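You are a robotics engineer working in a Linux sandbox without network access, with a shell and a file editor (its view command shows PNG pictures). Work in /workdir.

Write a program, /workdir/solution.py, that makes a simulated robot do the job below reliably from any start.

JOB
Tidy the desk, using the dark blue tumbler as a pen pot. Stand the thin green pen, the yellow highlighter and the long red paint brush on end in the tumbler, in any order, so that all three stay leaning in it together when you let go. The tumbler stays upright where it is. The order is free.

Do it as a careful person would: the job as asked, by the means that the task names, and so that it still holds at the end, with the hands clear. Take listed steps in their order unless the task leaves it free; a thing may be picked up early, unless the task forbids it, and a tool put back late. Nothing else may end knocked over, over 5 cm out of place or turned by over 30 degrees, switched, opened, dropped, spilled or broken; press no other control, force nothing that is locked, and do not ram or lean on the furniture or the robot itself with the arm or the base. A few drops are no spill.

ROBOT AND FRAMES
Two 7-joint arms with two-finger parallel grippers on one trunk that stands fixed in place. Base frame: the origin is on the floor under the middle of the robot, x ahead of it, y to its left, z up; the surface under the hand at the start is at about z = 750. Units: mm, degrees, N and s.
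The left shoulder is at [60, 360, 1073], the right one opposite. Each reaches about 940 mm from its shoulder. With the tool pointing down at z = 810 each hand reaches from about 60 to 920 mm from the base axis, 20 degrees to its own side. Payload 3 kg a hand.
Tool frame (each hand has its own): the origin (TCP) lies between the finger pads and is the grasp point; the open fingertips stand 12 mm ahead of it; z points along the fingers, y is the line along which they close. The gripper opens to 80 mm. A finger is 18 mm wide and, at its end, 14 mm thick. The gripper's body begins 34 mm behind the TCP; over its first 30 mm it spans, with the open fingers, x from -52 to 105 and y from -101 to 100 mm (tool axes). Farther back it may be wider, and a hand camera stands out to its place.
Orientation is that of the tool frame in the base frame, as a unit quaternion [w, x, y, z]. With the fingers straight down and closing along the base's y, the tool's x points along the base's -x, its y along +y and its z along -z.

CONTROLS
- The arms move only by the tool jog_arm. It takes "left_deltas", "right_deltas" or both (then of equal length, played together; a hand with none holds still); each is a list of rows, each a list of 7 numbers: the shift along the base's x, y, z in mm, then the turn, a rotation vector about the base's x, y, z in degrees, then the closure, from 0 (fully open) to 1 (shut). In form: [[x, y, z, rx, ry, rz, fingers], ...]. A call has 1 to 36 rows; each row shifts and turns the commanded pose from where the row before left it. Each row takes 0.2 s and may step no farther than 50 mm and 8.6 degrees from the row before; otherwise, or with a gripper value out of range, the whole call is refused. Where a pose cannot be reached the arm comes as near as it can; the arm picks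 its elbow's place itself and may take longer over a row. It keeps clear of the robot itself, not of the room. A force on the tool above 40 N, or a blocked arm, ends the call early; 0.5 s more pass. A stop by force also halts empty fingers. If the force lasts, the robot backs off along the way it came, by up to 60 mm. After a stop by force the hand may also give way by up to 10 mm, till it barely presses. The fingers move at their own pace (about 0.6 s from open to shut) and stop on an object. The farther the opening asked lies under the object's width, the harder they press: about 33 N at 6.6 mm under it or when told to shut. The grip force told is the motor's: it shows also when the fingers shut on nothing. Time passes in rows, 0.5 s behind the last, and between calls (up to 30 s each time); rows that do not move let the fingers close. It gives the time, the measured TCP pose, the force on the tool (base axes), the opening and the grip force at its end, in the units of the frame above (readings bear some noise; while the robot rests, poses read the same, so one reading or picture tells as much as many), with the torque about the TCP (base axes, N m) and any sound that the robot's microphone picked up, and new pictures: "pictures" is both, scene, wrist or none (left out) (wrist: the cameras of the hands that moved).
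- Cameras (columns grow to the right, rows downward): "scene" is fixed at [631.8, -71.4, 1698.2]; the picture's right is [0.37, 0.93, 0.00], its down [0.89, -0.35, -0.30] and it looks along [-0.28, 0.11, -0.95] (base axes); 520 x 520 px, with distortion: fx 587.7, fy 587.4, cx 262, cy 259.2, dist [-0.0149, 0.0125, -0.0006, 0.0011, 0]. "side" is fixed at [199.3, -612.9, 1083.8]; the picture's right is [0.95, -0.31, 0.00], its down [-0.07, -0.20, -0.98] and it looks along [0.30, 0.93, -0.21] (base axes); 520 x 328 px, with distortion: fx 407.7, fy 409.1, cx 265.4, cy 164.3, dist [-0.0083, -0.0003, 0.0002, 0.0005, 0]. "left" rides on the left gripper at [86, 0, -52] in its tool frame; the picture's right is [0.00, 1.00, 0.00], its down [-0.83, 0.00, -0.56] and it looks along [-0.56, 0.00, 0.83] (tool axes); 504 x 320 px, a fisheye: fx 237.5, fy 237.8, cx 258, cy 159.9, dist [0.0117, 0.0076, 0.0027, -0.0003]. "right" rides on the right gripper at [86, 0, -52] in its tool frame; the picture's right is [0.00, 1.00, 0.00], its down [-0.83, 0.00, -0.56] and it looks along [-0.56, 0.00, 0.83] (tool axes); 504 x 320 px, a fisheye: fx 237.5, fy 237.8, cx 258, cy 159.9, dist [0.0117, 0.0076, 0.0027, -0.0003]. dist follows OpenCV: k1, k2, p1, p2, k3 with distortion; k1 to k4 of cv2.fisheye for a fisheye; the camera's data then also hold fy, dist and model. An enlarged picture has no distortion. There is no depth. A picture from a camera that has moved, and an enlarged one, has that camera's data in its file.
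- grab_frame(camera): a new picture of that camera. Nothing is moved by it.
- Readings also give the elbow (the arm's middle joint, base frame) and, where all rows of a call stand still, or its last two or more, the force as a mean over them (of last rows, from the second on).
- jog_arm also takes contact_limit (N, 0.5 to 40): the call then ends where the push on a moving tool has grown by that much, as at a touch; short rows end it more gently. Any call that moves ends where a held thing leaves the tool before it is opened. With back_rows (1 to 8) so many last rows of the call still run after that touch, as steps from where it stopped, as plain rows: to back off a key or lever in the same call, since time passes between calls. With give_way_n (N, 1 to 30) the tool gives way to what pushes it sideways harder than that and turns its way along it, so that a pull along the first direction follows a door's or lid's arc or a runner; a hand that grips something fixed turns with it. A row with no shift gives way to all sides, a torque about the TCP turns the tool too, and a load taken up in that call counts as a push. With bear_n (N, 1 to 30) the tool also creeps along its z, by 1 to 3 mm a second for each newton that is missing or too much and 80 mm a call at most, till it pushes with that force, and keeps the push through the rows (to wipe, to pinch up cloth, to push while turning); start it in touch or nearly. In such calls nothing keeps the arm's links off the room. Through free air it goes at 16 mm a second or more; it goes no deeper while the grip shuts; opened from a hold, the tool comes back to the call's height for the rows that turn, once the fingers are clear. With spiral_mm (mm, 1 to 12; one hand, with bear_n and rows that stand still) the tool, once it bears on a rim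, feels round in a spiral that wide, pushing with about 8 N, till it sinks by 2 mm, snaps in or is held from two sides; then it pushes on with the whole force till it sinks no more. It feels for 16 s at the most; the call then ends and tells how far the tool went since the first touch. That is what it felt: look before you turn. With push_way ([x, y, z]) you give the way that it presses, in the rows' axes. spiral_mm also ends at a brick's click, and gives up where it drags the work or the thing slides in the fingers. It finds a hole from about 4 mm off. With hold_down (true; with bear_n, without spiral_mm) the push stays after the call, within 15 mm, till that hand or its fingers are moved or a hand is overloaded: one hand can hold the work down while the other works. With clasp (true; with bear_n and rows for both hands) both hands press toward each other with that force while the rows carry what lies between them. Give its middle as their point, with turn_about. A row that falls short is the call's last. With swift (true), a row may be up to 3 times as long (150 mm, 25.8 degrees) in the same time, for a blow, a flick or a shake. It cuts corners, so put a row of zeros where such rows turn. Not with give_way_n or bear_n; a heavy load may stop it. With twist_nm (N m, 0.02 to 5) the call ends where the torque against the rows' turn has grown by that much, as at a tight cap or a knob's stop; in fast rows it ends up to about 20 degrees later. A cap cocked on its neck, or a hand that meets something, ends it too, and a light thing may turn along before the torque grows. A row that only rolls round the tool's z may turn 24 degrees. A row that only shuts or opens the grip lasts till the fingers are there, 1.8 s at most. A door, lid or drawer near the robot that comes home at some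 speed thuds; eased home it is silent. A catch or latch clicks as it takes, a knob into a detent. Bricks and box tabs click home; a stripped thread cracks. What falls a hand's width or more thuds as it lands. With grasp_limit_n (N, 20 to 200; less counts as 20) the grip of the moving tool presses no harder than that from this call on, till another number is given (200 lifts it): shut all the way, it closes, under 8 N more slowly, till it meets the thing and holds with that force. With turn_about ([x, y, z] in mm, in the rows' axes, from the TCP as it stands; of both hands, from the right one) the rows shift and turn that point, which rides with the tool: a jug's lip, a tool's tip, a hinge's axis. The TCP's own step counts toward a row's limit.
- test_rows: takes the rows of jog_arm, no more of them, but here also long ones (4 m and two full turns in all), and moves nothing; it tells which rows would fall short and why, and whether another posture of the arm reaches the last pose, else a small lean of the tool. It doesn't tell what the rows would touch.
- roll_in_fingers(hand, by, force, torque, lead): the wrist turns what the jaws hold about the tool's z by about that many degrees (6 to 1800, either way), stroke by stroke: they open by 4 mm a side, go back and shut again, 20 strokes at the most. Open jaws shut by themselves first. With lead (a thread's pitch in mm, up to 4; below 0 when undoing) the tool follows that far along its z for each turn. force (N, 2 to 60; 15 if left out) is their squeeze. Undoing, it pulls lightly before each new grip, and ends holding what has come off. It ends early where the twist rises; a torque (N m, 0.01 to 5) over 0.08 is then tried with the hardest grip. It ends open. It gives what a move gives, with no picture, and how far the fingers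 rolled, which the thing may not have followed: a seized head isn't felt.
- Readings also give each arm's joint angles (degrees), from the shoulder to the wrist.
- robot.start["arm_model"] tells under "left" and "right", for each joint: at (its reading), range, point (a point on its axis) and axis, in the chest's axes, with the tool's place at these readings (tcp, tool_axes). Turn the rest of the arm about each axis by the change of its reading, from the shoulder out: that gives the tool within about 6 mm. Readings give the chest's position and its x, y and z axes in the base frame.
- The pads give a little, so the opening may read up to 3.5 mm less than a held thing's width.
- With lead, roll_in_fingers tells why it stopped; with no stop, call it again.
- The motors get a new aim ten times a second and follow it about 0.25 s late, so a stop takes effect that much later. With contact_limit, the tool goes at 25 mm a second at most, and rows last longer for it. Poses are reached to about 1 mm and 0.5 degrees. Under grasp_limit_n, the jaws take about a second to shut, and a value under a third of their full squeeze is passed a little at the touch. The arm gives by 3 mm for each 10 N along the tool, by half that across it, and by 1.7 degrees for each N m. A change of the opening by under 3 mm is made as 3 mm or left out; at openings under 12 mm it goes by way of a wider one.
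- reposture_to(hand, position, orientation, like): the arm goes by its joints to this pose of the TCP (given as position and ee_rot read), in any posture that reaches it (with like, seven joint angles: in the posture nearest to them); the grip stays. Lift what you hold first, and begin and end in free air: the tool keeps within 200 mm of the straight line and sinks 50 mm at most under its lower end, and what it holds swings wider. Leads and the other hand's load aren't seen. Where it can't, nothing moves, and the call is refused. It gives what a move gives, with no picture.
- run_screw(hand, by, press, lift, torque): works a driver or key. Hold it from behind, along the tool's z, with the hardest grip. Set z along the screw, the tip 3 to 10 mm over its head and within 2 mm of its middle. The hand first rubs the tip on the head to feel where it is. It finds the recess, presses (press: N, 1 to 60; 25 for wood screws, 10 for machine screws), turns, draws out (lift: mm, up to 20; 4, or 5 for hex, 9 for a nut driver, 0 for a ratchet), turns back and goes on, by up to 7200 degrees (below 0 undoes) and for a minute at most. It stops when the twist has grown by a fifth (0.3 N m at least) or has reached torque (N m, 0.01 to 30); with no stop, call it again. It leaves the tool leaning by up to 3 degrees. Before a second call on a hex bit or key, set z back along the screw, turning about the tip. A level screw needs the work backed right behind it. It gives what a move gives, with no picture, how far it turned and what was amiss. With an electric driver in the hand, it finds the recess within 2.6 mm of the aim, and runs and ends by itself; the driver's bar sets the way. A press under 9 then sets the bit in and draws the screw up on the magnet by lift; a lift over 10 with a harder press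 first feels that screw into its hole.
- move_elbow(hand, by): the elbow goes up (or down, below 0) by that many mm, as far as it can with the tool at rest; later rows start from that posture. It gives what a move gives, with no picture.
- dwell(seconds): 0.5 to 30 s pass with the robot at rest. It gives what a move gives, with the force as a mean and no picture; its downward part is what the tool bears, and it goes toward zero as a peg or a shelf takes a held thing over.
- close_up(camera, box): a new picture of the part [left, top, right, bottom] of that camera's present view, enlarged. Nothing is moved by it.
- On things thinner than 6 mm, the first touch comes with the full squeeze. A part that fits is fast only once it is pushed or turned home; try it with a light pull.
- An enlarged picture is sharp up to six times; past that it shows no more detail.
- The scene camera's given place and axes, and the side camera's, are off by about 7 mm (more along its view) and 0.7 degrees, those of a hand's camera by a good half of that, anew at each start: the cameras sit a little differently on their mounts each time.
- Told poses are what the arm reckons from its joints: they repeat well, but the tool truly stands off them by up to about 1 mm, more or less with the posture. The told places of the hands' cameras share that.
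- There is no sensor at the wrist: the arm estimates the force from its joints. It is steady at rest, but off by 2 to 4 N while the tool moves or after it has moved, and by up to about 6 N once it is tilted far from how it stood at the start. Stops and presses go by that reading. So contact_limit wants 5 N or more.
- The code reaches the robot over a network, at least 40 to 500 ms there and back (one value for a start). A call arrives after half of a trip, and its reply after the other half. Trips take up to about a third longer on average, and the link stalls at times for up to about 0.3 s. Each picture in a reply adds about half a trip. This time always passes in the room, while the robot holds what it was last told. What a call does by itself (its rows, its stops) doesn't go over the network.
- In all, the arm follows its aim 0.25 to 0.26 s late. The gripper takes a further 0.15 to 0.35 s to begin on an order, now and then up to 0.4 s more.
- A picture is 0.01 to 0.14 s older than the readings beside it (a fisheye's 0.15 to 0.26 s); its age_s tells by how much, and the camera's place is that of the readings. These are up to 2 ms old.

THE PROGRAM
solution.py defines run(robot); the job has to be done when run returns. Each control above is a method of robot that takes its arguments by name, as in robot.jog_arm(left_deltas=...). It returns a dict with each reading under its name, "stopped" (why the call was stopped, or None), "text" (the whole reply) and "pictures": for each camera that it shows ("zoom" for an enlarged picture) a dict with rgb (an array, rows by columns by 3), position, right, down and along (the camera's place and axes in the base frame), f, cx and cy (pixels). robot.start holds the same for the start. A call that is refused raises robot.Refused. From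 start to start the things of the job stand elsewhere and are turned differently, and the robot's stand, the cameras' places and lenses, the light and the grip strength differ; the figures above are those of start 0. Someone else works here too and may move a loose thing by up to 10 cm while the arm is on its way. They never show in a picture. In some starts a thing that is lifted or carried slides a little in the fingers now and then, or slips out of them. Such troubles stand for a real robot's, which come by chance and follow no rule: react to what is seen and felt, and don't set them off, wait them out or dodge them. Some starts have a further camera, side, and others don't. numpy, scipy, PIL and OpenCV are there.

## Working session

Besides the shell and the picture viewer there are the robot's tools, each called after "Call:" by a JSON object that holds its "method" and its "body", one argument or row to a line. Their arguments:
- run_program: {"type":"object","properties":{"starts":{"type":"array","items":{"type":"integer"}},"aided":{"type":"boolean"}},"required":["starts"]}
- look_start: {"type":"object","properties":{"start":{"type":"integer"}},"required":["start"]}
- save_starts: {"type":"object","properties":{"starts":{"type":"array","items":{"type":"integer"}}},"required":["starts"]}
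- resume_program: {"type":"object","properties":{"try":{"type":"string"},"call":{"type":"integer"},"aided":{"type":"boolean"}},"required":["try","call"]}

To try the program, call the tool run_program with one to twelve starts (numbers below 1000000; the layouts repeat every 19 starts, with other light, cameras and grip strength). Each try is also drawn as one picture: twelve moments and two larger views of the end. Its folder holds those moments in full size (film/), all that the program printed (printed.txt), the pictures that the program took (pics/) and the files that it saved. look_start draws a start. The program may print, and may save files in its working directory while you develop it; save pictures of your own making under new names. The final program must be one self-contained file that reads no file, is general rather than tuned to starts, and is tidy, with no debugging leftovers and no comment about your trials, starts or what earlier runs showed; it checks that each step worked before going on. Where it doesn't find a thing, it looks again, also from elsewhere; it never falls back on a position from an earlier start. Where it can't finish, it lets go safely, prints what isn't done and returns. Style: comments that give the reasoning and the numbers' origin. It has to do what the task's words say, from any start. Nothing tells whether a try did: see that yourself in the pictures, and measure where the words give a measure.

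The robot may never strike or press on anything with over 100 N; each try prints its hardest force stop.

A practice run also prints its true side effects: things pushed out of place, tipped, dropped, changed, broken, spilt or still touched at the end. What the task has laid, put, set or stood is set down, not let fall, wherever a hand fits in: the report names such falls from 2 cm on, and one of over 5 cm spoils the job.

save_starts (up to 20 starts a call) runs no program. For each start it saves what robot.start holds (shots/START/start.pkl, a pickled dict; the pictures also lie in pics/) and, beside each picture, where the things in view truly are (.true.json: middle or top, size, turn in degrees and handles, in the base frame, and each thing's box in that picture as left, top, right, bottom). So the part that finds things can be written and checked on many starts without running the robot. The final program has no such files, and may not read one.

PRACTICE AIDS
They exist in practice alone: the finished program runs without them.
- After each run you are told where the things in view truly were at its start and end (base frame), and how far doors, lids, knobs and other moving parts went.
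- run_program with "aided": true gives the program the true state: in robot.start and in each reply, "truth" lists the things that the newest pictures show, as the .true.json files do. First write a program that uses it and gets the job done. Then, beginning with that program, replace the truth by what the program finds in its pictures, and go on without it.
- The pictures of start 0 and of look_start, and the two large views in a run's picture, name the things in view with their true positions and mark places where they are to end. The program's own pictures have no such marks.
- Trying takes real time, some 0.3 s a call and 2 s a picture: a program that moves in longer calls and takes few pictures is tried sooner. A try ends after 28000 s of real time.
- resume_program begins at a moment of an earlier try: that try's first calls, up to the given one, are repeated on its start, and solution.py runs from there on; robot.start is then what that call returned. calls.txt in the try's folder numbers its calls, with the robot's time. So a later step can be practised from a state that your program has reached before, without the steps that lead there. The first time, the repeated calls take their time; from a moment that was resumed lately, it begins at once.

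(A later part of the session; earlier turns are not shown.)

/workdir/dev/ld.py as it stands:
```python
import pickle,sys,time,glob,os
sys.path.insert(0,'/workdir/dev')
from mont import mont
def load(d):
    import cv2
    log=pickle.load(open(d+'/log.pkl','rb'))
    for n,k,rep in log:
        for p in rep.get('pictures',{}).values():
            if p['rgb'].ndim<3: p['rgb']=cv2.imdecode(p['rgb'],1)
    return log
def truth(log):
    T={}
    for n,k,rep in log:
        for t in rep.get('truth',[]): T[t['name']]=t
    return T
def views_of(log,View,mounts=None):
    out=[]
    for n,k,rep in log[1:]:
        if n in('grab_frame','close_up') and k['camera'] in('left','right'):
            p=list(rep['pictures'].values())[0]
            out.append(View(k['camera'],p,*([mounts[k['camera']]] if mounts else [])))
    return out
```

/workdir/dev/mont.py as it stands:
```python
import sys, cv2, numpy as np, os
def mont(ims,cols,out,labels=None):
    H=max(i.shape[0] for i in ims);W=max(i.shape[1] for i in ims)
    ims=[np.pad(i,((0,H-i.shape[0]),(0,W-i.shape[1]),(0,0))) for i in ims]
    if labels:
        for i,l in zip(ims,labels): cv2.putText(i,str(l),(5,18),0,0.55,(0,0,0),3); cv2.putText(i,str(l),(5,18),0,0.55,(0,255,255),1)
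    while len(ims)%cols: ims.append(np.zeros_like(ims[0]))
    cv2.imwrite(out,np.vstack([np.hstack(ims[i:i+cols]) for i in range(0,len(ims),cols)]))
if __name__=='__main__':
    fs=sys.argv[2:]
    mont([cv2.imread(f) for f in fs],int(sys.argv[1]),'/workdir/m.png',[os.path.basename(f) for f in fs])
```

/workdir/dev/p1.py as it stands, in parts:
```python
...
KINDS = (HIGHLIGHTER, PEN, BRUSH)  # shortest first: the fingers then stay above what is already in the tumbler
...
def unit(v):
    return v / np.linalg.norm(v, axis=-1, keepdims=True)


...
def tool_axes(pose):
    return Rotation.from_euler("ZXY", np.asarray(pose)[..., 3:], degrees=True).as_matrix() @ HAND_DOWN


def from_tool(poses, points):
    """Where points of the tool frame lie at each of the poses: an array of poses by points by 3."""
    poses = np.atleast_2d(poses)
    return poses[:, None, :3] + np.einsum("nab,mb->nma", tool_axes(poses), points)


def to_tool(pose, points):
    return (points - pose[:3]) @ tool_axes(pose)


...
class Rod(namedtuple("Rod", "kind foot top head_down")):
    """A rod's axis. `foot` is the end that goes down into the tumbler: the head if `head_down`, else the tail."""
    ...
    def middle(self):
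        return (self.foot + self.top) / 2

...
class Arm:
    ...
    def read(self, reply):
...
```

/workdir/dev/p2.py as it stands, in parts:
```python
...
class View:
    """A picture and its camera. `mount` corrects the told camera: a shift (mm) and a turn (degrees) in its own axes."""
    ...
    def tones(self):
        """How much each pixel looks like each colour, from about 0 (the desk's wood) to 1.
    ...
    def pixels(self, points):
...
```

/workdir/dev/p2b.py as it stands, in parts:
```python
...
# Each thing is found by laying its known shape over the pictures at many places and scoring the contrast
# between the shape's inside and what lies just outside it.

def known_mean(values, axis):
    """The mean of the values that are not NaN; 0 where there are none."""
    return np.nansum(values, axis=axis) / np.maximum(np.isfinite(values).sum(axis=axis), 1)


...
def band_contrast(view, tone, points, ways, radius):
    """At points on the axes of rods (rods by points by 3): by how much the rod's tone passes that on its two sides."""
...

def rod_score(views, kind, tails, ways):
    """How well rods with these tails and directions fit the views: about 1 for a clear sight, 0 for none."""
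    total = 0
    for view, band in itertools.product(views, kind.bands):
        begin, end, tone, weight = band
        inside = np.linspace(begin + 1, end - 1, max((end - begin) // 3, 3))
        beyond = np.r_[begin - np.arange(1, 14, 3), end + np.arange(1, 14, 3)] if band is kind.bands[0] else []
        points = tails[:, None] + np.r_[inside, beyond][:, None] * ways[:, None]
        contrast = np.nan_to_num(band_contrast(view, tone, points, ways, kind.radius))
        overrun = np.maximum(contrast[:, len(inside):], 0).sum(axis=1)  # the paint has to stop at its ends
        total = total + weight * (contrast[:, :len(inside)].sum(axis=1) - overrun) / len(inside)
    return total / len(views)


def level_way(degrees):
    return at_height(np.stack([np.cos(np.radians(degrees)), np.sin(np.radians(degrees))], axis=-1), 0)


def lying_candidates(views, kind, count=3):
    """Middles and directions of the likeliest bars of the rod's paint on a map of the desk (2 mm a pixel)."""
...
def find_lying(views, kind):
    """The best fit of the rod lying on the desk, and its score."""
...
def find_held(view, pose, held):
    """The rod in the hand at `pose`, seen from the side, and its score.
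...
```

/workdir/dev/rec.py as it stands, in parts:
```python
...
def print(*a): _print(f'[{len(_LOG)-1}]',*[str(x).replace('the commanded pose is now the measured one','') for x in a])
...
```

View /workdir/m.png

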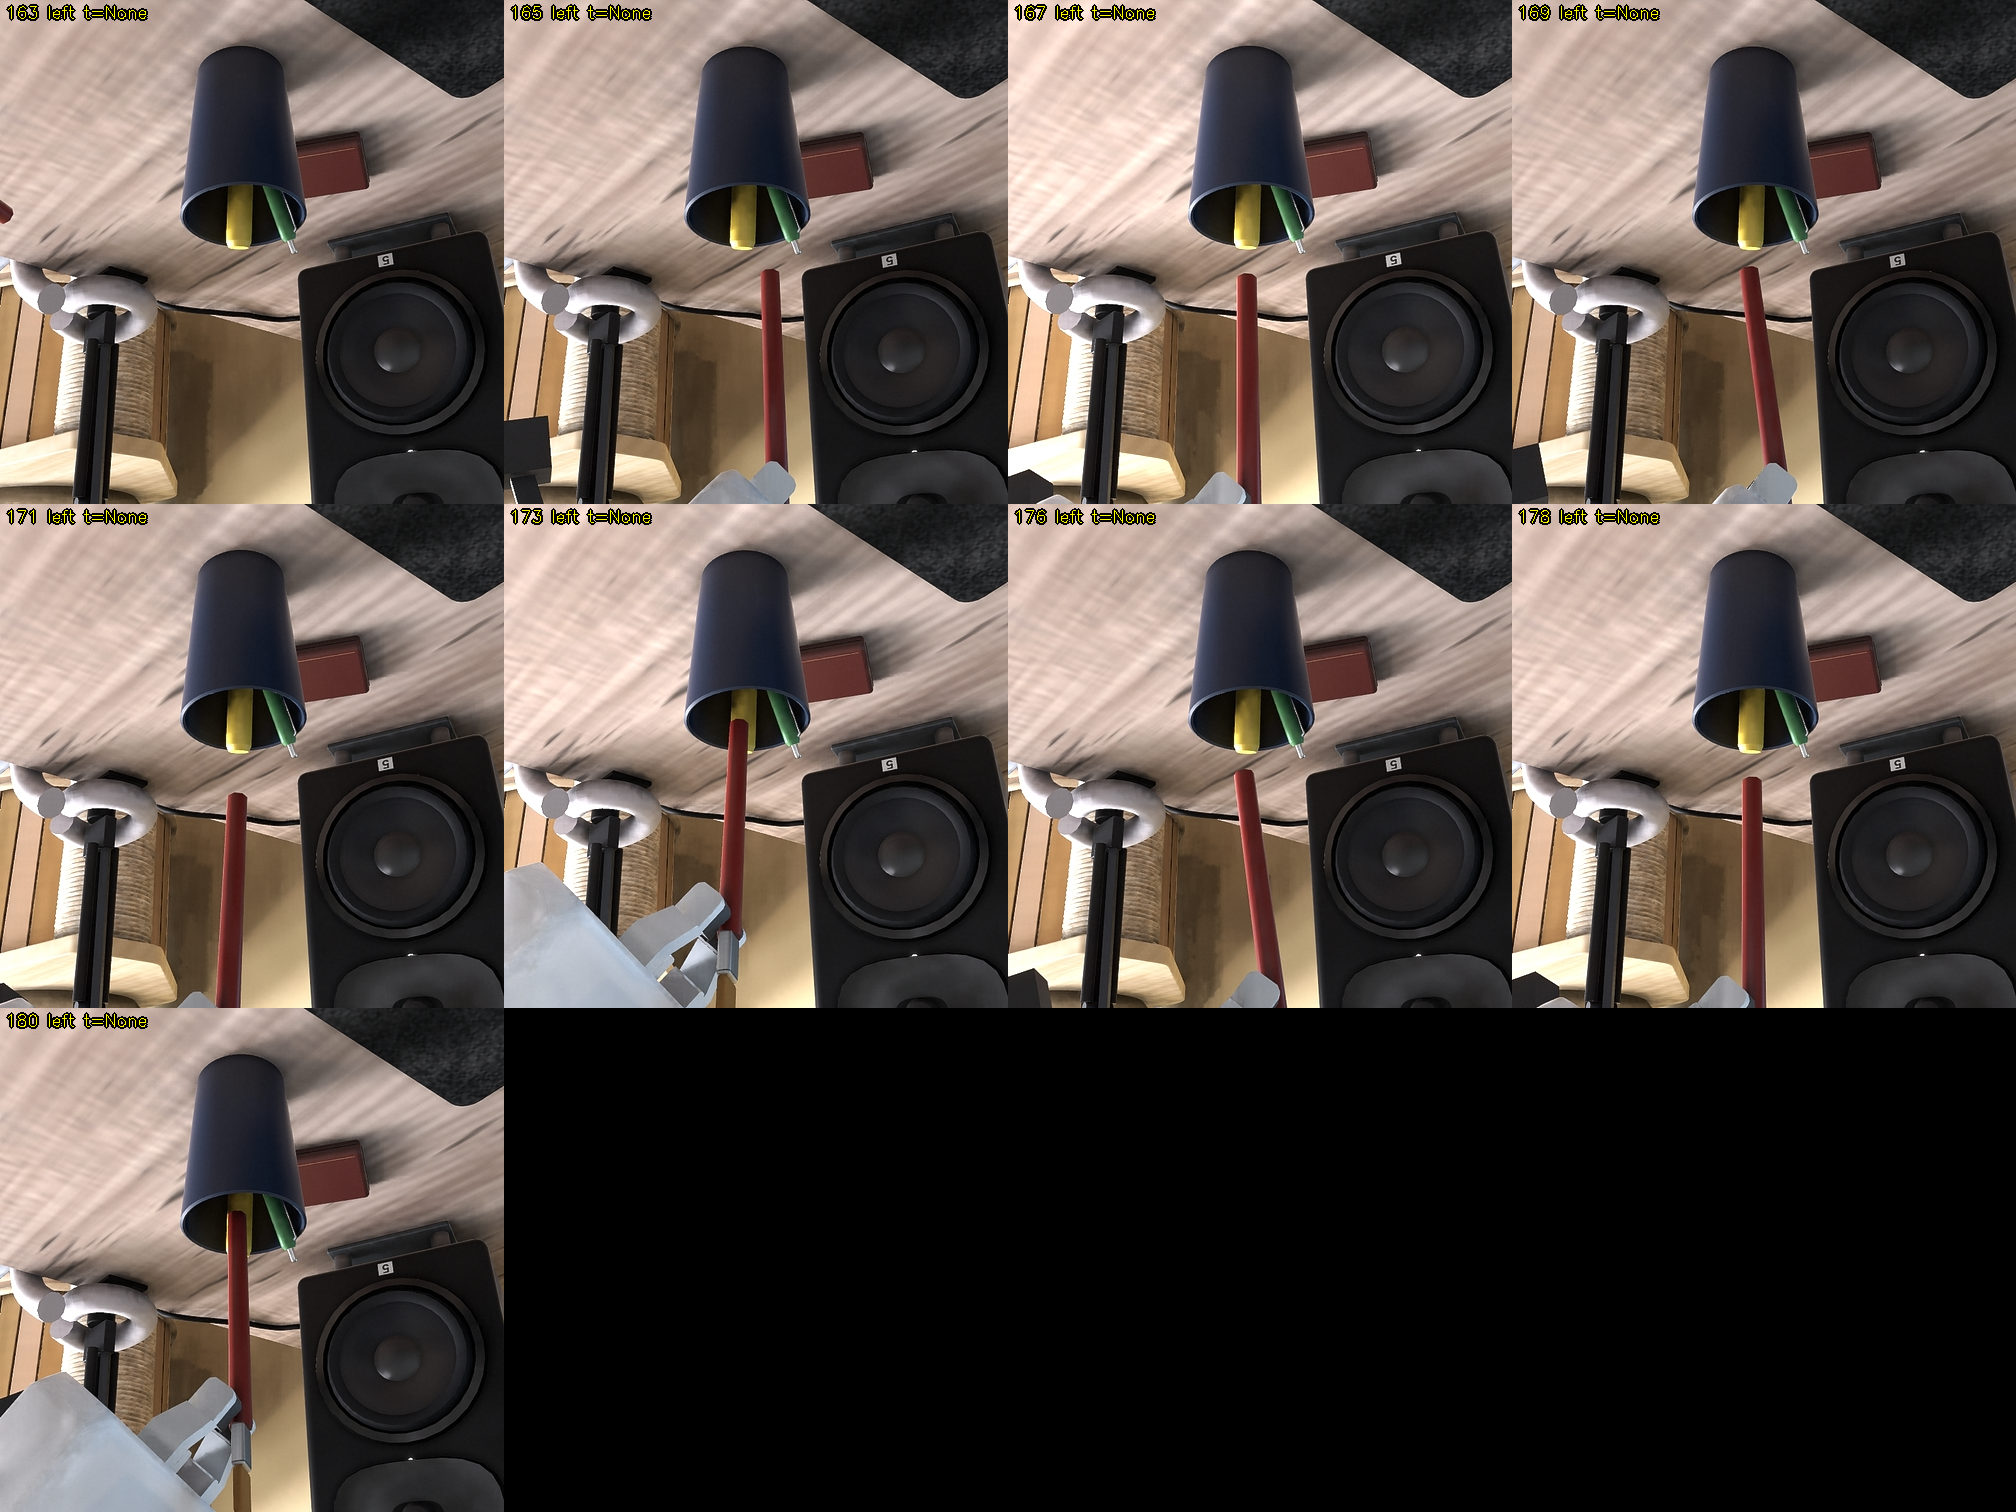

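```bash
cd /workdir; cat > dev/replay.py <<'E'
# replays recorded finder calls with the current source
exec(open('/workdir/dev/ld.py').read())
for _f in ('p1','p2','p2b','p3','p4'): exec(open(f'/workdir/dev/{_f}.py').read())
np.set_printoptions(precision=1,suppress=True,linewidth=200)
KN={k.name:k for k in KINDS}
class Run:
    def __init__(s,d):
        s.d=d; s.log=load(d); s.F=pickle.load(open(d+'/finds.pkl','rb'))
        s.mounts=next((r for n,i,a,r in s.F if n=='calibrate'),None); s.cache={}
        s.TT=[]; o={}
        for n,k,rep in s.log:
            o=dict(o)
            for t in rep.get('truth',[]): o[t['name']]=t
            s.TT.append(o)
    def view(s,call,hid=None):
        if call not in s.cache:
            n,k,rep=s.log[call]; p=list(rep['pictures'].values())[0]
            v=View(k['camera'],p,s.mounts[k['camera']])
            if hid is not None: v.hidden=np.unpackbits(hid)[:v.hidden.size].reshape(v.hidden.shape)
            s.cache[call]=v
        return s.cache[call]
    def arg(s,a):
        if type(a) is tuple and a and isinstance(a[0],str):
            if a[0]=='view': return s.view(a[1],a[2])
            if a[0]=='rod': return Rod(KN[a[1]],a[2],a[3],a[4])
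            if a[0]=='kind': return KN[a[1]]
        if type(a) is list: return [s.arg(b) for b in a]
        return a
    def calls(s,name):
        for n,i,a,r in s.F:
            if n==name: yield i,s.arg(a),s.arg(r),s.TT[i]
E
python3 - <<'E'
import re
s=open('/workdir/dev/p2b.py').read()
old=s[s.index('def rod_score'):s.index('def level_way')]
new='''def rod_score(views, kind, tails, ways):
    """How well rods with these tails and directions fit the views: about 0.8 for a clear sight, 0 or less for none.

    A stretch that is in view and lacks its colour counts against a place, one that is hidden does not count. So a
    single end in view is enough to tell how far along its own line the rod lies."""
    total = 0
    for view, band in itertools.product(views, kind.bands):
        begin, end, tone, weight = band
        inside = np.linspace(begin + 1, end - 1, max((end - begin) // 3, 3))
        beyond = np.r_[begin - np.arange(1, 30, 3), end + np.arange(1, 30, 3)] if band is kind.bands[0] else []
        points = tails[:, None] + np.r_[inside, beyond][:, None] * ways[:, None]
        contrast = np.minimum(band_contrast(view, tone, points, ways, kind.radius), 1)
        gain = np.nansum(contrast[:, :len(inside)] - FAINT, axis=1)
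        overrun = np.nansum(np.maximum(contrast[:, len(inside):], 0), axis=1)  # the paint has to stop at its ends
        total = total + weight * (gain - overrun) / len(inside)
    return total / len(views)


'''
s=s.replace(old,new)
s=s.replace('''def known_mean(''','''FAINT = 0.2  # a contrast between a rod's against the light (0.4 and up) and that of wood grain (under 0.1)


def known_mean(''',1).replace("outside it.\n\nFAINT","outside it.\n\nFAINT")
open('/workdir/dev/p2b.py','w').write(s)
E
cat > dev/b2.py <<'E'
exec(open('/workdir/dev/replay.py').read())
for d in sys.argv[1:]:
    R=Run(d)
    for i,a,r,T in R.calls('find_lying'):
        rod,s=find_lying(*a); t=T.get(a[1].name)
        if t: print(i,a[1].name[:5],len(a[0]),'old %.2f'%r[1],(r[0].middle-t['centre'])[:2],'new %.2f'%s,(rod.middle-t['centre'])[:2],'' if t['centre'][2]<770 else 'STANDS')
    for i,a,r,T in R.calls('find_held'):
        rod,s=find_held(*a); t=T.get(rod.kind.name)
        e=lambda q: from_tool(a[1],q.middle[None])[0,0]-t['centre']
        print(i,'held',rod.kind.name[:5],'old %.2f'%r[1],e(r[0]),'new %.2f'%s,e(rod),rod.foot)
E
python3 dev/b2.py runs/007_start1
```

```text
24 highl 2 old 0.59 [ 2.7 -3.5] new 0.33 [ 2.7 -3.5] 
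24 pen 2 old 0.73 [2.4 0.2] new 0.46 [2.5 1.1] 
24 paint 2 old 0.84 [ 1.5 -0.5] new 0.58 [ 1.5 -0.5] 
27 highl 1 old 1.05 [0.4 2.4] new 0.79 [0.4 2.4] 
30 highl 1 old 1.18 [0.2 3.5] new 0.88 [0.2 3.5] 
35 highl 1 old 1.26 [0.2 4.3] new 0.87 [0.5 3.6] 
54 highl 2 old 0.12 [ 113.4 -138.6] new -0.04 [   8.6 -442.3] STANDS
54 pen 2 old 0.79 [2.3 0.2] new 0.51 [2.5 1.1] 
54 paint 2 old 0.87 [ 2.2 -0.9] new 0.60 [ 2.9 -1.2] 
57 pen 1 old 1.30 [-0.8  0.9] new 0.79 [-0.1  1.3] 
60 pen 1 old 1.39 [-0.4  1.2] new 0.80 [0.4 1.6] 
65 pen 1 old 1.37 [-0.8  0.9] new 0.80 [-0.9  2.6] 
85 highl 2 old 0.12 [ 109.4 -133.7] new -0.14 [ 109.4 -133.7] STANDS
85 pen 2 old 0.23 [-260.9  150.8] new 0.10 [-260.9  150.8] STANDS
85 paint 2 old 0.86 [ 1.7 -0.9] new 0.60 [ 1.7 -1.1] 
88 paint 1 old 1.29 [-1.8 -1.3] new 0.84 [-2.6 -1.6] 
91 paint 1 old 1.33 [-6.7 -0.8] new 0.84 [-6.8 -1.1] 
96 paint 1 old 1.14 [-12.2  -0.1] new 0.74 [-12.2   0. ] 
104 highl 2 old 0.17 [ 116.8 -139.4] new -0.09 [ 116.8 -139.4] STANDS
104 pen 2 old 0.22 [-261.6  146.4] new 0.09 [-261.3  149.4] STANDS
104 paint 2 old 0.87 [ 2.5 -1. ] new 0.60 [ 2.5 -1.1] 
107 paint 1 old 1.30 [-2.5 -0.9] new 0.83 [-1.8 -0.9] 
110 paint 1 old 1.33 [-7.5 -0.7] new 0.84 [-7.5 -1.1] 
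115 paint 1 old 1.14 [-10.2  -0.1] new 0.73 [-10.2   0. ] 
129 highl 2 old 0.16 [ 109.7 -130.3] new -0.10 [ 116.3 -138.9] STANDS
129 pen 2 old 0.22 [-261.2  129. ] new 0.08 [-260.4  123.6] STANDS
129 paint 2 old 0.93 [ 3.4 -2.4] new 0.67 [ 3.4 -2.4] 
132 paint 1 old 1.15 [0.7 0.4] new 0.83 [0.8 0.5] 
135 paint 1 old 1.30 [-0.5  0.3] new 0.85 [-1.1  0.8] 
140 paint 1 old 1.22 [ 1.5 -0.9] new 0.78 [-0.4  0.4] 
149 highl 2 old 0.16 [ 109.3 -129.7] new -0.10 [ 109.7 -130.3] STANDS
149 pen 2 old 0.24 [-259.7  124.4] new 0.10 [-261.1  181.1] STANDS
149 paint 2 old 0.92 [ 3.7 -2. ] new 0.66 [ 3.7 -2. ] 
152 paint 1 old 1.16 [-0.6  2.1] new 0.82 [-0.6  2.1] 
155 paint 1 old 1.30 [-0.4  1.3] new 0.84 [-0.8  2.2] 
160 paint 1 old 1.20 [1.6 0.5] new 0.78 [1.8 0.9] 
193 highl 2 old 0.17 [ 115.9 -138.3] new -0.09 [ 115.9 -138.3] STANDS
193 pen 2 old 0.26 [-260.7  186.5] new 0.12 [-260.3  183.7] STANDS
193 paint 2 old 0.82 [ 0.8 -2.3] new 0.56 [ 0.8 -2.3] 
196 paint 1 old 1.30 [0.1 0.4] new 0.86 [-0.2  0.6] 
199 paint 1 old 1.40 [0.7 1.8] new 0.86 [0.6 1.8] 
204 paint 1 old 1.32 [0.4 2. ] new 0.80 [0.2 2.1] 
226 highl 2 old 0.24 [ 106.8 -142.8] new -0.02 [ 106.8 -142.8] STANDS
226 pen 2 old 0.27 [-261.5  205.5] new 0.13 [-261.2  207.8] STANDS
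226 paint 2 old 0.13 [ 148.  -152.9] new -0.14 [ 151.9 -156.4] STANDS
233 highl 3 old 0.19 [48.  -5.5] new -0.09 [ 81.8 -55.4] STANDS
40 held highl old 0.84 [ 0.3  0.7 -3.1] new 0.56 [ 0.3  0.7 -3.1] [78.5  0.  77.2]
42 held highl old 1.13 [ 0.9 -0.5 -3.8] new 0.79 [ 0.9 -0.5 -3. ] [80.5  0.  78.4]
71 held pen old 1.20 [ 0.4  0.8 -2.8] new 0.73 [ 0.4  0.7 -2.8] [90.1  0.  88.1]
73 held pen old 1.29 [ 1.1 -0.5 -1. ] new 0.75 [ 1.1 -0.5 -1. ] [89.2  0.  86.8]
165 held paint old 1.09 [-1.   7.1 -8. ] new 0.62 [-3.9  4.2 -1.4] [90.2  0.  98.2]
167 held paint old 1.22 [-0.2 -5.5 -2.8] new 0.73 [ 3.5 -4.4 -5.7] [ 75.8   0.  116.3]
169 held paint old 1.10 [  2.1   3.  -20. ] new 0.66 [ -0.9   0.4 -12.1] [ 98.6   0.  104.4]
171 held paint old 1.18 [  3.4  -1.6 -17.7] new 0.71 [ 0.2  0.5 -2.8] [ 85.9   0.  105.7]
173 held paint old 1.31 [ 1.5  1.5 -1.7] new 0.76 [ 1.9  1.8 -2.4] [ 84.9   0.  106.1]
176 held paint old 1.18 [-0.4  2.  -7.3] new 0.71 [-1.3  1.4 -3. ] [ 89.1   0.  103.5]
178 held paint old 1.20 [ 1.8  0.3 -8.8] new 0.73 [ 0.8  0.8 -2.5] [ 86.    0.  106.1]
180 held paint old 1.36 [ 0.8  1.1 -2. ] new 0.78 [ 1.3  1.8 -2. ] [ 84.1   0.  106.3]
209 held paint old 1.13 [  3.3   6.9 -22.1] new 0.62 [ -2.3   3.  -17.7] [108.7   0.  101.3]
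211 held paint old 1.15 [ 0.5  0.8 -3.3] new 0.69 [ 0.2  0.6 -3.3] [ 90.    0.  100.8]
213 held paint old 1.20 [ 0.4  1.9 -1.8] new 0.70 [ 0.1  1.7 -1.8] [ 88.3   0.  100.4]
215 held paint old 1.24 [ 0.3  0.9 -2. ] new 0.71 [ 0.2  0.9 -2. ] [ 86.7   0.  102.1]
```

```bash
cd /workdir; cat > dev/b3.py <<'E'
# python3 dev/b3.py RUN COLS call... : overlay the (replayed) fits on the pictures and tone maps
exec(open('/workdir/dev/replay.py').read())
R=Run(sys.argv[1]); cols=int(sys.argv[2]); sel=set(map(int,sys.argv[3:]))
ims=[];lab=[]
def draw(v,a,b,tone,name):
    for im in (v.rgb[...,::-1].copy(),cv2.cvtColor(np.uint8(np.nan_to_num(v.tones[tone],nan=0.3)/1.4*255),cv2.COLOR_GRAY2BGR)):
        for p,c in((a,(0,255,255)),(b,(255,0,255))):
            q=v.pixels(p[None])[0]; cv2.drawMarker(im,(int(q[0]),int(q[1])),c,cv2.MARKER_CROSS,10,1)
        ims.append(im); lab.append(name)
for i,a,r,T in R.calls('find_lying'):
    if i in sel:
        rod,s=find_lying(*a)
        for v in a[0]: draw(v,rod.foot,rod.top,a[1].bands[0][2],f'{i} {a[1].name} {s:.2f}')
for i,a,r,T in R.calls('find_held'):
    if i in sel:
        rod,s=find_held(*a); f,t=from_tool(a[1],np.array([rod.foot,rod.top]))[0]
        draw(a[0],f,t,rod.kind.bands[0][2],f'{i} held {s:.2f}')
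mont(ims,cols,'/workdir/m.png',lab)
E
python3 dev/b3.py runs/007_start1 4 91 96 167 209
```

```text
(no output)
```

View /workdir/m.png

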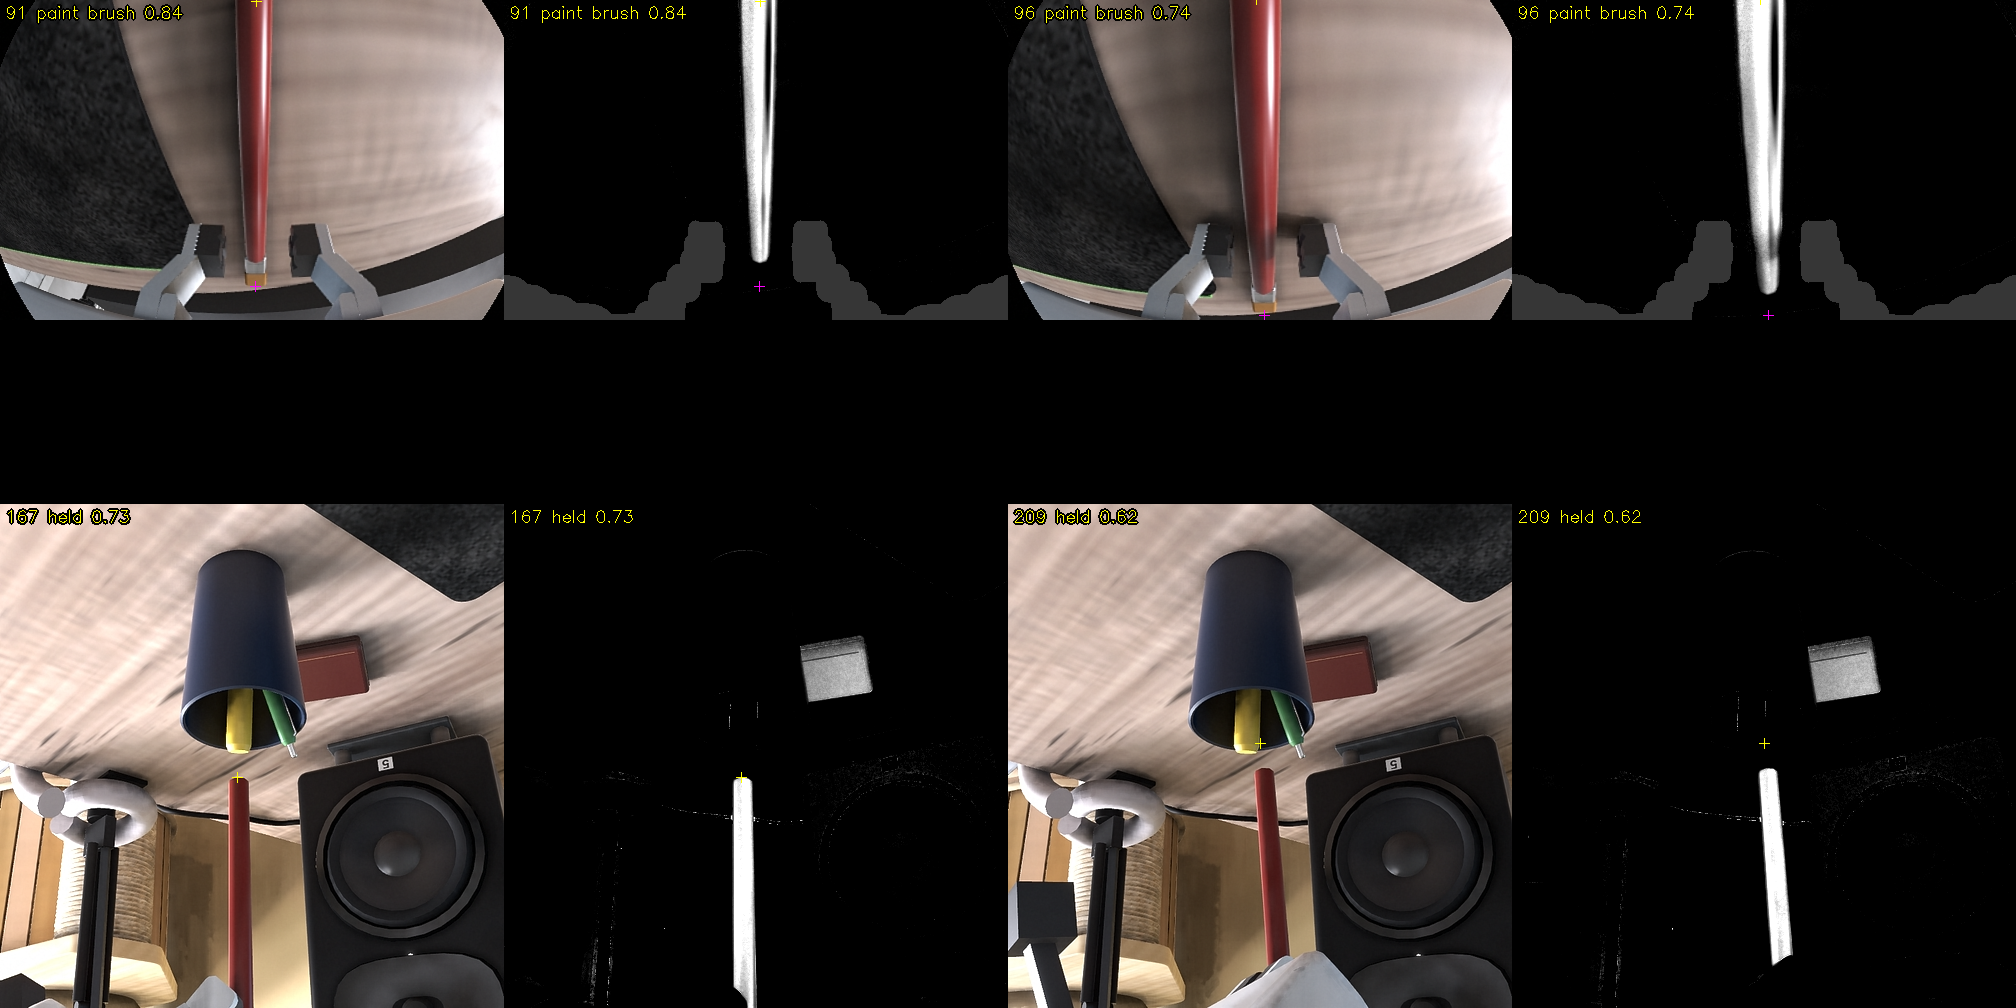

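```bash
cd /workdir; cat > dev/b4.py <<'E'
exec(open('/workdir/dev/replay.py').read())
R=Run(sys.argv[1])
for i,a,r,T in R.calls('find_held'):
    v,pose,h=a; t=T[h.kind.name]
    n=tool_axes(pose)[:,1]; f=from_tool(pose,h.foot[None])[0,0]; s=unit(f-v.origin)
    print(i,h.kind.name[:5],pose,'normal.sight %.2f'%(n@s),'true mid in tool',to_tool(pose,np.array(t['centre'])),'fit mid',r[0].middle,'cam',v.origin)
E
python3 dev/b4.py runs/007_start1
```

```text
40 highl [ 559.6  151.9 1014.4  -53.3    1.2  -39.8] normal.sight 0.81 true mid in tool [29.6 -0.6 35.7] fit mid [31.9  0.  37.9] cam [ 347.6 -366.7 1061.6]
42 highl [559.2 151.4 967.8 -53.3   1.3 -39.8] normal.sight 0.79 true mid in tool [32.3 -0.3 36.6] fit mid [34.   0.  40.1] cam [ 347.5 -366.7 1061.6]
71 pen [ 565.6  168.9 1025.8  -37.3   -3.1  -38.5] normal.sight 0.94 true mid in tool [33.2 -1.  41.2] fit mid [35.   0.  43.3] cam [ 347.5 -366.8 1061.6]
73 pen [565.4 169.2 979.3 -37.3  -3.1 -38.5] normal.sight 0.92 true mid in tool [33.7 -0.3 41.4] fit mid [33.4  0.  42.9] cam [ 347.6 -366.8 1061.6]
165 paint [ 541.8  181.7 1037.    55.6   -7.   -45.4] normal.sight -0.80 true mid in tool [23.8 -5.7 34.3] fit mid [25.3  0.  43.2] cam [ 324.1  444.7 1082.1]
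167 paint [ 523.5  178.5 1043.9   23.6   -9.7  -40.4] normal.sight -0.79 true mid in tool [17.   4.4 37.7] fit mid [21.1  0.  38.9] cam [ 324.2  444.5 1082.2]
169 paint [ 539.2  180.7 1038.3   55.6   -7.   -38.9] normal.sight -0.80 true mid in tool [23.3 -2.4 33.7] fit mid [33.   0.  51.4] cam [ 324.1  444.8 1082.2]
171 paint [ 511.6  182.5 1053.3   55.6  -14.2  -42.2] normal.sight -0.72 true mid in tool [21.1 -0.8 37.3] fit mid [32.8  0.  51.1] cam [ 324.1  444.6 1082.2]
173 paint [ 511.6  181.6 1003.5   55.6  -14.2  -41.7] normal.sight -0.65 true mid in tool [21.3 -0.  37. ] fit mid [20.8  0.  39.7] cam [ 324.1  444.7 1082.2]
176 paint [ 539.2  178.4 1039.5   55.6   -5.3  -37.6] normal.sight -0.81 true mid in tool [22.3 -2.1 37. ] fit mid [25.6  0.  43.5] cam [ 324.1  444.7 1082.2]
178 paint [ 524.3  177.5 1043.9   55.6   -9.7  -41. ] normal.sight -0.77 true mid in tool [21.8 -0.2 37.4] fit mid [26.7  0.  45. ] cam [ 324.2  444.6 1082.2]
180 paint [524.3 178.  995.4  55.6 -10.1 -40.3] normal.sight -0.70 true mid in tool [21.4 -0.3 37.1] fit mid [21.6  0.  39.5] cam [ 324.1  444.6 1082.2]
209 paint [ 540.8  184.7 1032.9   39.6   -7.6  -48.1] normal.sight -0.83 true mid in tool [25.6 -6.1 31.5] fit mid [37.  0. 51.] cam [ 324.1  444.6 1082.2]
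211 paint [ 513.5  184.7 1054.8   39.6  -12.7  -46.7] normal.sight -0.77 true mid in tool [21.7 -1.  35.3] fit mid [23.4  0.  38.1] cam [ 324.1  444.6 1082.2]
213 paint [ 529.4  182.  1038.    39.6   -9.4  -42.9] normal.sight -0.81 true mid in tool [21.7 -1.5 35.5] fit mid [21.6  0.  37.7] cam [ 324.2  444.6 1082.2]
215 paint [529.8 182.4 990.7  39.6  -9.4 -42.9] normal.sight -0.75 true mid in tool [21.4 -0.9 35.3] fit mid [22.1  0.  37.2] cam [ 324.1  444.7 1082.2]
```

```bash
cd /workdir; cat > dev/b5.py <<'E'
exec(open('/workdir/dev/replay.py').read())
log=pickle.load(open(sys.argv[1]+'/log.pkl','rb'))
last={s:np.array(log[0][2][s+'_position']) for s in('left','right')}
for i,(n,k,rep) in enumerate(log):
    if n=='jog_arm':
        s='left' if 'left_deltas' in k else 'right'; D=np.array(k[s+'_deltas']); p=np.array(rep[s+'_position'])
        if 161<i<182 or 205<i<216: print(i,s,len(D),'last row',D[-1,:6],'miss',p-last[s]-D[:,:3].sum(0),rep['time_s'],rep['stopped'])
        last[s]=p
    elif n=='close_up' and 161<i<170: print(i,rep['text'][:300],{k:v for k,v in rep['pictures']['zoom'].items() if k in('age_s',)})
E
python3 dev/b5.py runs/007_start1
```

```text
162 right 4 last row [ 0.   0.  27.4  0.   0.   0. ] miss [-0.5 -0.9  0.1] 329.1 None
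163 2.82 times; it has an f, cx and cy of its own {'age_s': 0.223}
164 right 34 last row [0. 0. 0. 0. 0. 0.] miss [ 1.6 -0.4  0.1] 337.3 None
165 2.82 times; it has an f, cx and cy of its own {'age_s': 0.232}
166 right 6 last row [-2.9 -0.6  1.1 -1.   0.1  5.1] miss [-0.7  0.6  0.3] 339.8 None
167 2.82 times; it has an f, cx and cy of its own {'age_s': 0.226}
168 right 6 last row [ 2.5  0.5 -0.8  0.3  0.4 -5.3] miss [ 0.5 -1.  -0.5] 342.4 None
169 2.82 times; it has an f, cx and cy of its own {'age_s': 0.217}
170 right 7 last row [-4.   0.2  2.  -0.3 -1.1  4.6] miss [0.4 0.6 1.2] 345.2 None
172 right 10 last row [-0.  -0.1 -4.9 -0.   0.   0. ] miss [ 0.4 -0.3 -0.6] 348.2 None
174 right 2 last row [-0.2  0.2 24.3  0.1 -0.1 -0.2] miss [-0.6  0.1  0.3] 349.9 None
175 right 5 last row [ 5.7 -0.7 -2.6  0.7  1.8 -3.2] miss [-0.1  0.  -0. ] 351.9 None
177 right 4 last row [-3.8 -0.2  1.1 -0.1 -1.4  4.1] miss [ 0.4  0.  -0. ] 354.0 None
179 right 10 last row [-0.  -0.  -4.8 -0.   0.   0. ] miss [ 0.4  0.5 -0.5] 357.1 None
181 right 2 last row [-0.2 -0.3 24.3  0.2 -0.   0. ] miss [-0.1 -0.4  0.4] 358.6 None
206 right 4 last row [ 0.   0.  27.5  0.   0.   0. ] miss [ 0.1 -0.2  0.2] 411.0 None
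208 right 25 last row [0. 0. 0. 0. 0. 0.] miss [ 1.2  0.4 -0.4] 417.4 None
210 right 7 last row [-3.8  0.   3.1 -0.7 -0.3  4.5] miss [-0.5 -0.1  0.3] 420.2 None
212 right 1 last row [ 16.   -2.6 -16.4   0.1   5.2  -0.9] miss [-0.1 -0.1 -0.4] 421.8 None
214 right 10 last row [ 0.   0.  -4.8 -0.   0.   0. ] miss [0.3 0.3 0.3] 424.8 None
```

```bash
cd /workdir; python3 - <<'E'
s=open('dev/p2b.py').read()
old=s[s.index('def rod_score'):s.index('def level_way')]
new='''def apparent_end(view, kind, tails, ways, along):
    """Where on its axis a band's end shows: seen at a slant, the rod's thickness shifts or lengthens a band."""
    cosine = np.sum(unit(tails + along * ways - view.origin) * ways, axis=1)
    shift = 0.8 * kind.radius * cosine / np.sqrt(np.maximum(1 - cosine ** 2, 0.1))  # 0.8: the mean over its width
    return along + (-np.abs(shift) if along == 0 else np.abs(shift) if along == kind.length else shift)[:, None]


def rod_score(views, kind, tails, ways):
    """How well rods with these tails and directions fit the views: about 0.8 for a clear sight, 0 or less for none.

    A stretch that is in view and lacks its colour counts against a place, one that is hidden does not count. So a
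    single end in view is enough to tell how far along its own line the rod lies."""
    total = 0
    for view, band in itertools.product(views, kind.bands):
        begin, end, tone, weight = band
        count = max((end - begin) // 3, 3)
        first, last = (apparent_end(view, kind, tails, ways, along) for along in (begin, end))
        along = first + (last - first) * (np.arange(count) + 0.5) / count
        if band is kind.bands[0]:  # the paint has to stop at its ends
            along = np.hstack([along, first - np.arange(1.5, 30, 3), last + np.arange(1.5, 30, 3)])
        points = tails[:, None] + along[..., None] * ways[:, None]
        contrast = np.minimum(band_contrast(view, tone, points, ways, kind.radius), 1)
        gain = np.nansum(contrast[:, :count] - FAINT, axis=1) - np.nansum(np.maximum(contrast[:, count:], 0), axis=1)
        total = total + weight * gain / count
    return total / len(views)


'''
s=s.replace(old,new)
open('dev/p2b.py','w').write(s)
E
python3 dev/b2.py runs/007_start1 | grep -v held | awk '{print}' | cut -c1-90; cat dev/a12.py
```

```text
24 highl 2 old 0.59 [ 2.7 -3.5] new 0.38 [ 1.5 -0.8] 
24 pen 2 old 0.73 [2.4 0.2] new 0.47 [1.9 1.6] 
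24 paint 2 old 0.84 [ 1.5 -0.5] new 0.58 [ 0.7 -0.7] 
27 highl 1 old 1.05 [0.4 2.4] new 0.80 [1.2 0.3] 
30 highl 1 old 1.18 [0.2 3.5] new 0.87 [ 1.4 -0.8] 
35 highl 1 old 1.26 [0.2 4.3] new 0.87 [ 1.7 -0.7] 
54 highl 2 old 0.12 [ 113.4 -138.6] new -0.05 [  11.4 -447.7] STANDS
54 pen 2 old 0.79 [2.3 0.2] new 0.54 [1.8 1.6] 
54 paint 2 old 0.87 [ 2.2 -0.9] new 0.61 [ 1.4 -1. ] 
57 pen 1 old 1.30 [-0.8  0.9] new 0.79 [-0.5  2. ] 
60 pen 1 old 1.39 [-0.4  1.2] new 0.81 [-0.6  2.8] 
65 pen 1 old 1.37 [-0.8  0.9] new 0.80 [-0.9  2.6] 
85 highl 2 old 0.12 [ 109.4 -133.7] new -0.13 [ 113.3 -138.6] STANDS
85 pen 2 old 0.23 [-260.9  150.8] new 0.10 [-260.   141.1] STANDS
85 paint 2 old 0.86 [ 1.7 -0.9] new 0.61 [ 1.7 -1. ] 
88 paint 1 old 1.29 [-1.8 -1.3] new 0.86 [-1.1 -1.4] 
91 paint 1 old 1.33 [-6.7 -0.8] new 0.81 [-2.3 -1.7] 
96 paint 1 old 1.14 [-12.2  -0.1] new 0.68 [ 0.5 -1.6] 
104 highl 2 old 0.17 [ 116.8 -139.4] new -0.10 [ 103.3 -122. ] STANDS
104 pen 2 old 0.22 [-261.6  146.4] new 0.09 [-260.3  142.7] STANDS
104 paint 2 old 0.87 [ 2.5 -1. ] new 0.61 [ 1.7 -1. ] 
107 paint 1 old 1.30 [-2.5 -0.9] new 0.86 [-1.  -0.9] 
110 paint 1 old 1.33 [-7.5 -0.7] new 0.80 [-0.1 -2. ] 
115 paint 1 old 1.14 [-10.2  -0.1] new 0.68 [-0.5 -1.2] 
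129 highl 2 old 0.16 [ 109.7 -130.3] new -0.10 [ 101.6 -119.5] STANDS
129 pen 2 old 0.22 [-261.2  129. ] new 0.08 [-261.6  174.7] STANDS
129 paint 2 old 0.93 [ 3.4 -2.4] new 0.68 [ 2.1 -1.7] 
132 paint 1 old 1.15 [0.7 0.4] new 0.84 [1.4 0. ] 
135 paint 1 old 1.30 [-0.5  0.3] new 0.86 [ 1.1 -0. ] 
140 paint 1 old 1.22 [ 1.5 -0.9] new 0.78 [ 1.4 -1. ] 
149 highl 2 old 0.16 [ 109.3 -129.7] new -0.10 [ 103.4 -121.9] STANDS
149 pen 2 old 0.24 [-259.7  124.4] new 0.10 [-260.4  173.9] STANDS
149 paint 2 old 0.92 [ 3.7 -2. ] new 0.67 [ 2.3 -1.4] 
152 paint 1 old 1.16 [-0.6  2.1] new 0.82 [0.1 1.8] 
155 paint 1 old 1.30 [-0.4  1.3] new 0.85 [0.5 1.4] 
160 paint 1 old 1.20 [1.6 0.5] new 0.78 [1.9 0.9] 
193 highl 2 old 0.17 [ 115.9 -138.3] new -0.09 [ 103.4 -121.9] STANDS
193 pen 2 old 0.26 [-260.7  186.5] new 0.13 [-259.3  174.7] STANDS
193 paint 2 old 0.82 [ 0.8 -2.3] new 0.56 [ 0.8 -2.2] 
196 paint 1 old 1.30 [0.1 0.4] new 0.85 [0.5 0.2] 
199 paint 1 old 1.40 [0.7 1.8] new 0.84 [0.6 1.8] 
204 paint 1 old 1.32 [0.4 2. ] new 0.77 [-0.4  1.6] 
226 highl 2 old 0.24 [ 106.8 -142.8] new -0.03 [  91.3 -130.5] STANDS
226 pen 2 old 0.27 [-261.5  205.5] new 0.13 [-261.7  196.5] STANDS
226 paint 2 old 0.13 [ 148.  -152.9] new -0.18 [ 126.4 -134.7] STANDS
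233 highl 3 old 0.19 [48.  -5.5] new -0.09 [45.1 -4.7] STANDS
exec(open('/workdir/dev/ld.py').read())
exec(''.join(open(f'/workdir/dev/{f}.py').read() for f in('p1','p2','p2b','p3','tw')))
M=pickle.load(open('/workdir/dev/mounts.pkl','rb'))
np.set_printoptions(precision=1,suppress=True,linewidth=190)
def pose_of(v):
    a=np.array([v.picture[k] for k in('right','down','along')],float).T; cam=np.array([[0,1,0],[-.83,0,-.56],[-.56,0,.83]]).T; R=Rotation.from_matrix(a@cam.T).as_matrix()
    return np.r_[v.picture['position']-R@(86,0,-52),Rotation.from_matrix(R@HAND_DOWN).as_euler('ZXY',degrees=True)]
if __name__=='__main__':
  for s in range(12):
    log=load(f'/workdir/runs/004_start{s}'); V=views_of(log,View,M[s]); T=truth(log)
    for v in V: v.hide(placed(pose_of(v),hand_balls(80))[0])
    t=time.time(); out=[s]
    p,sc=find_post([V[i] for i in(0,2,4,5,6,8,9,10)]); out+=['post',p-T['boom swivel']['pivot'][:2],round(sc,2)]
    for vs in((0,2),(0,),(2,),(4,5,6,8,9,10)):
        c,sc=find_tumbler([V[i] for i in vs]); out+=['T',c-T['travel tumbler']['centre'][:2],round(sc,2)]
    print(*out); out=['   ']
    for k in KINDS:
        tr=truth_rod(k,T[k.name])
        for vs in((0,2),(4,5,6,8,9,10)):
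            r,sc=find_lying([V[i] for i in vs],k); d=r.middle-tr.middle
            out+=[k.name[:2],np.array([d@tr.way,d@np.cross(UP,tr.way),np.degrees(np.arccos(np.clip(r.way@tr.way,-1,1)))]),round(sc,2)]
    print(*out,round(time.time()-t,1))
```

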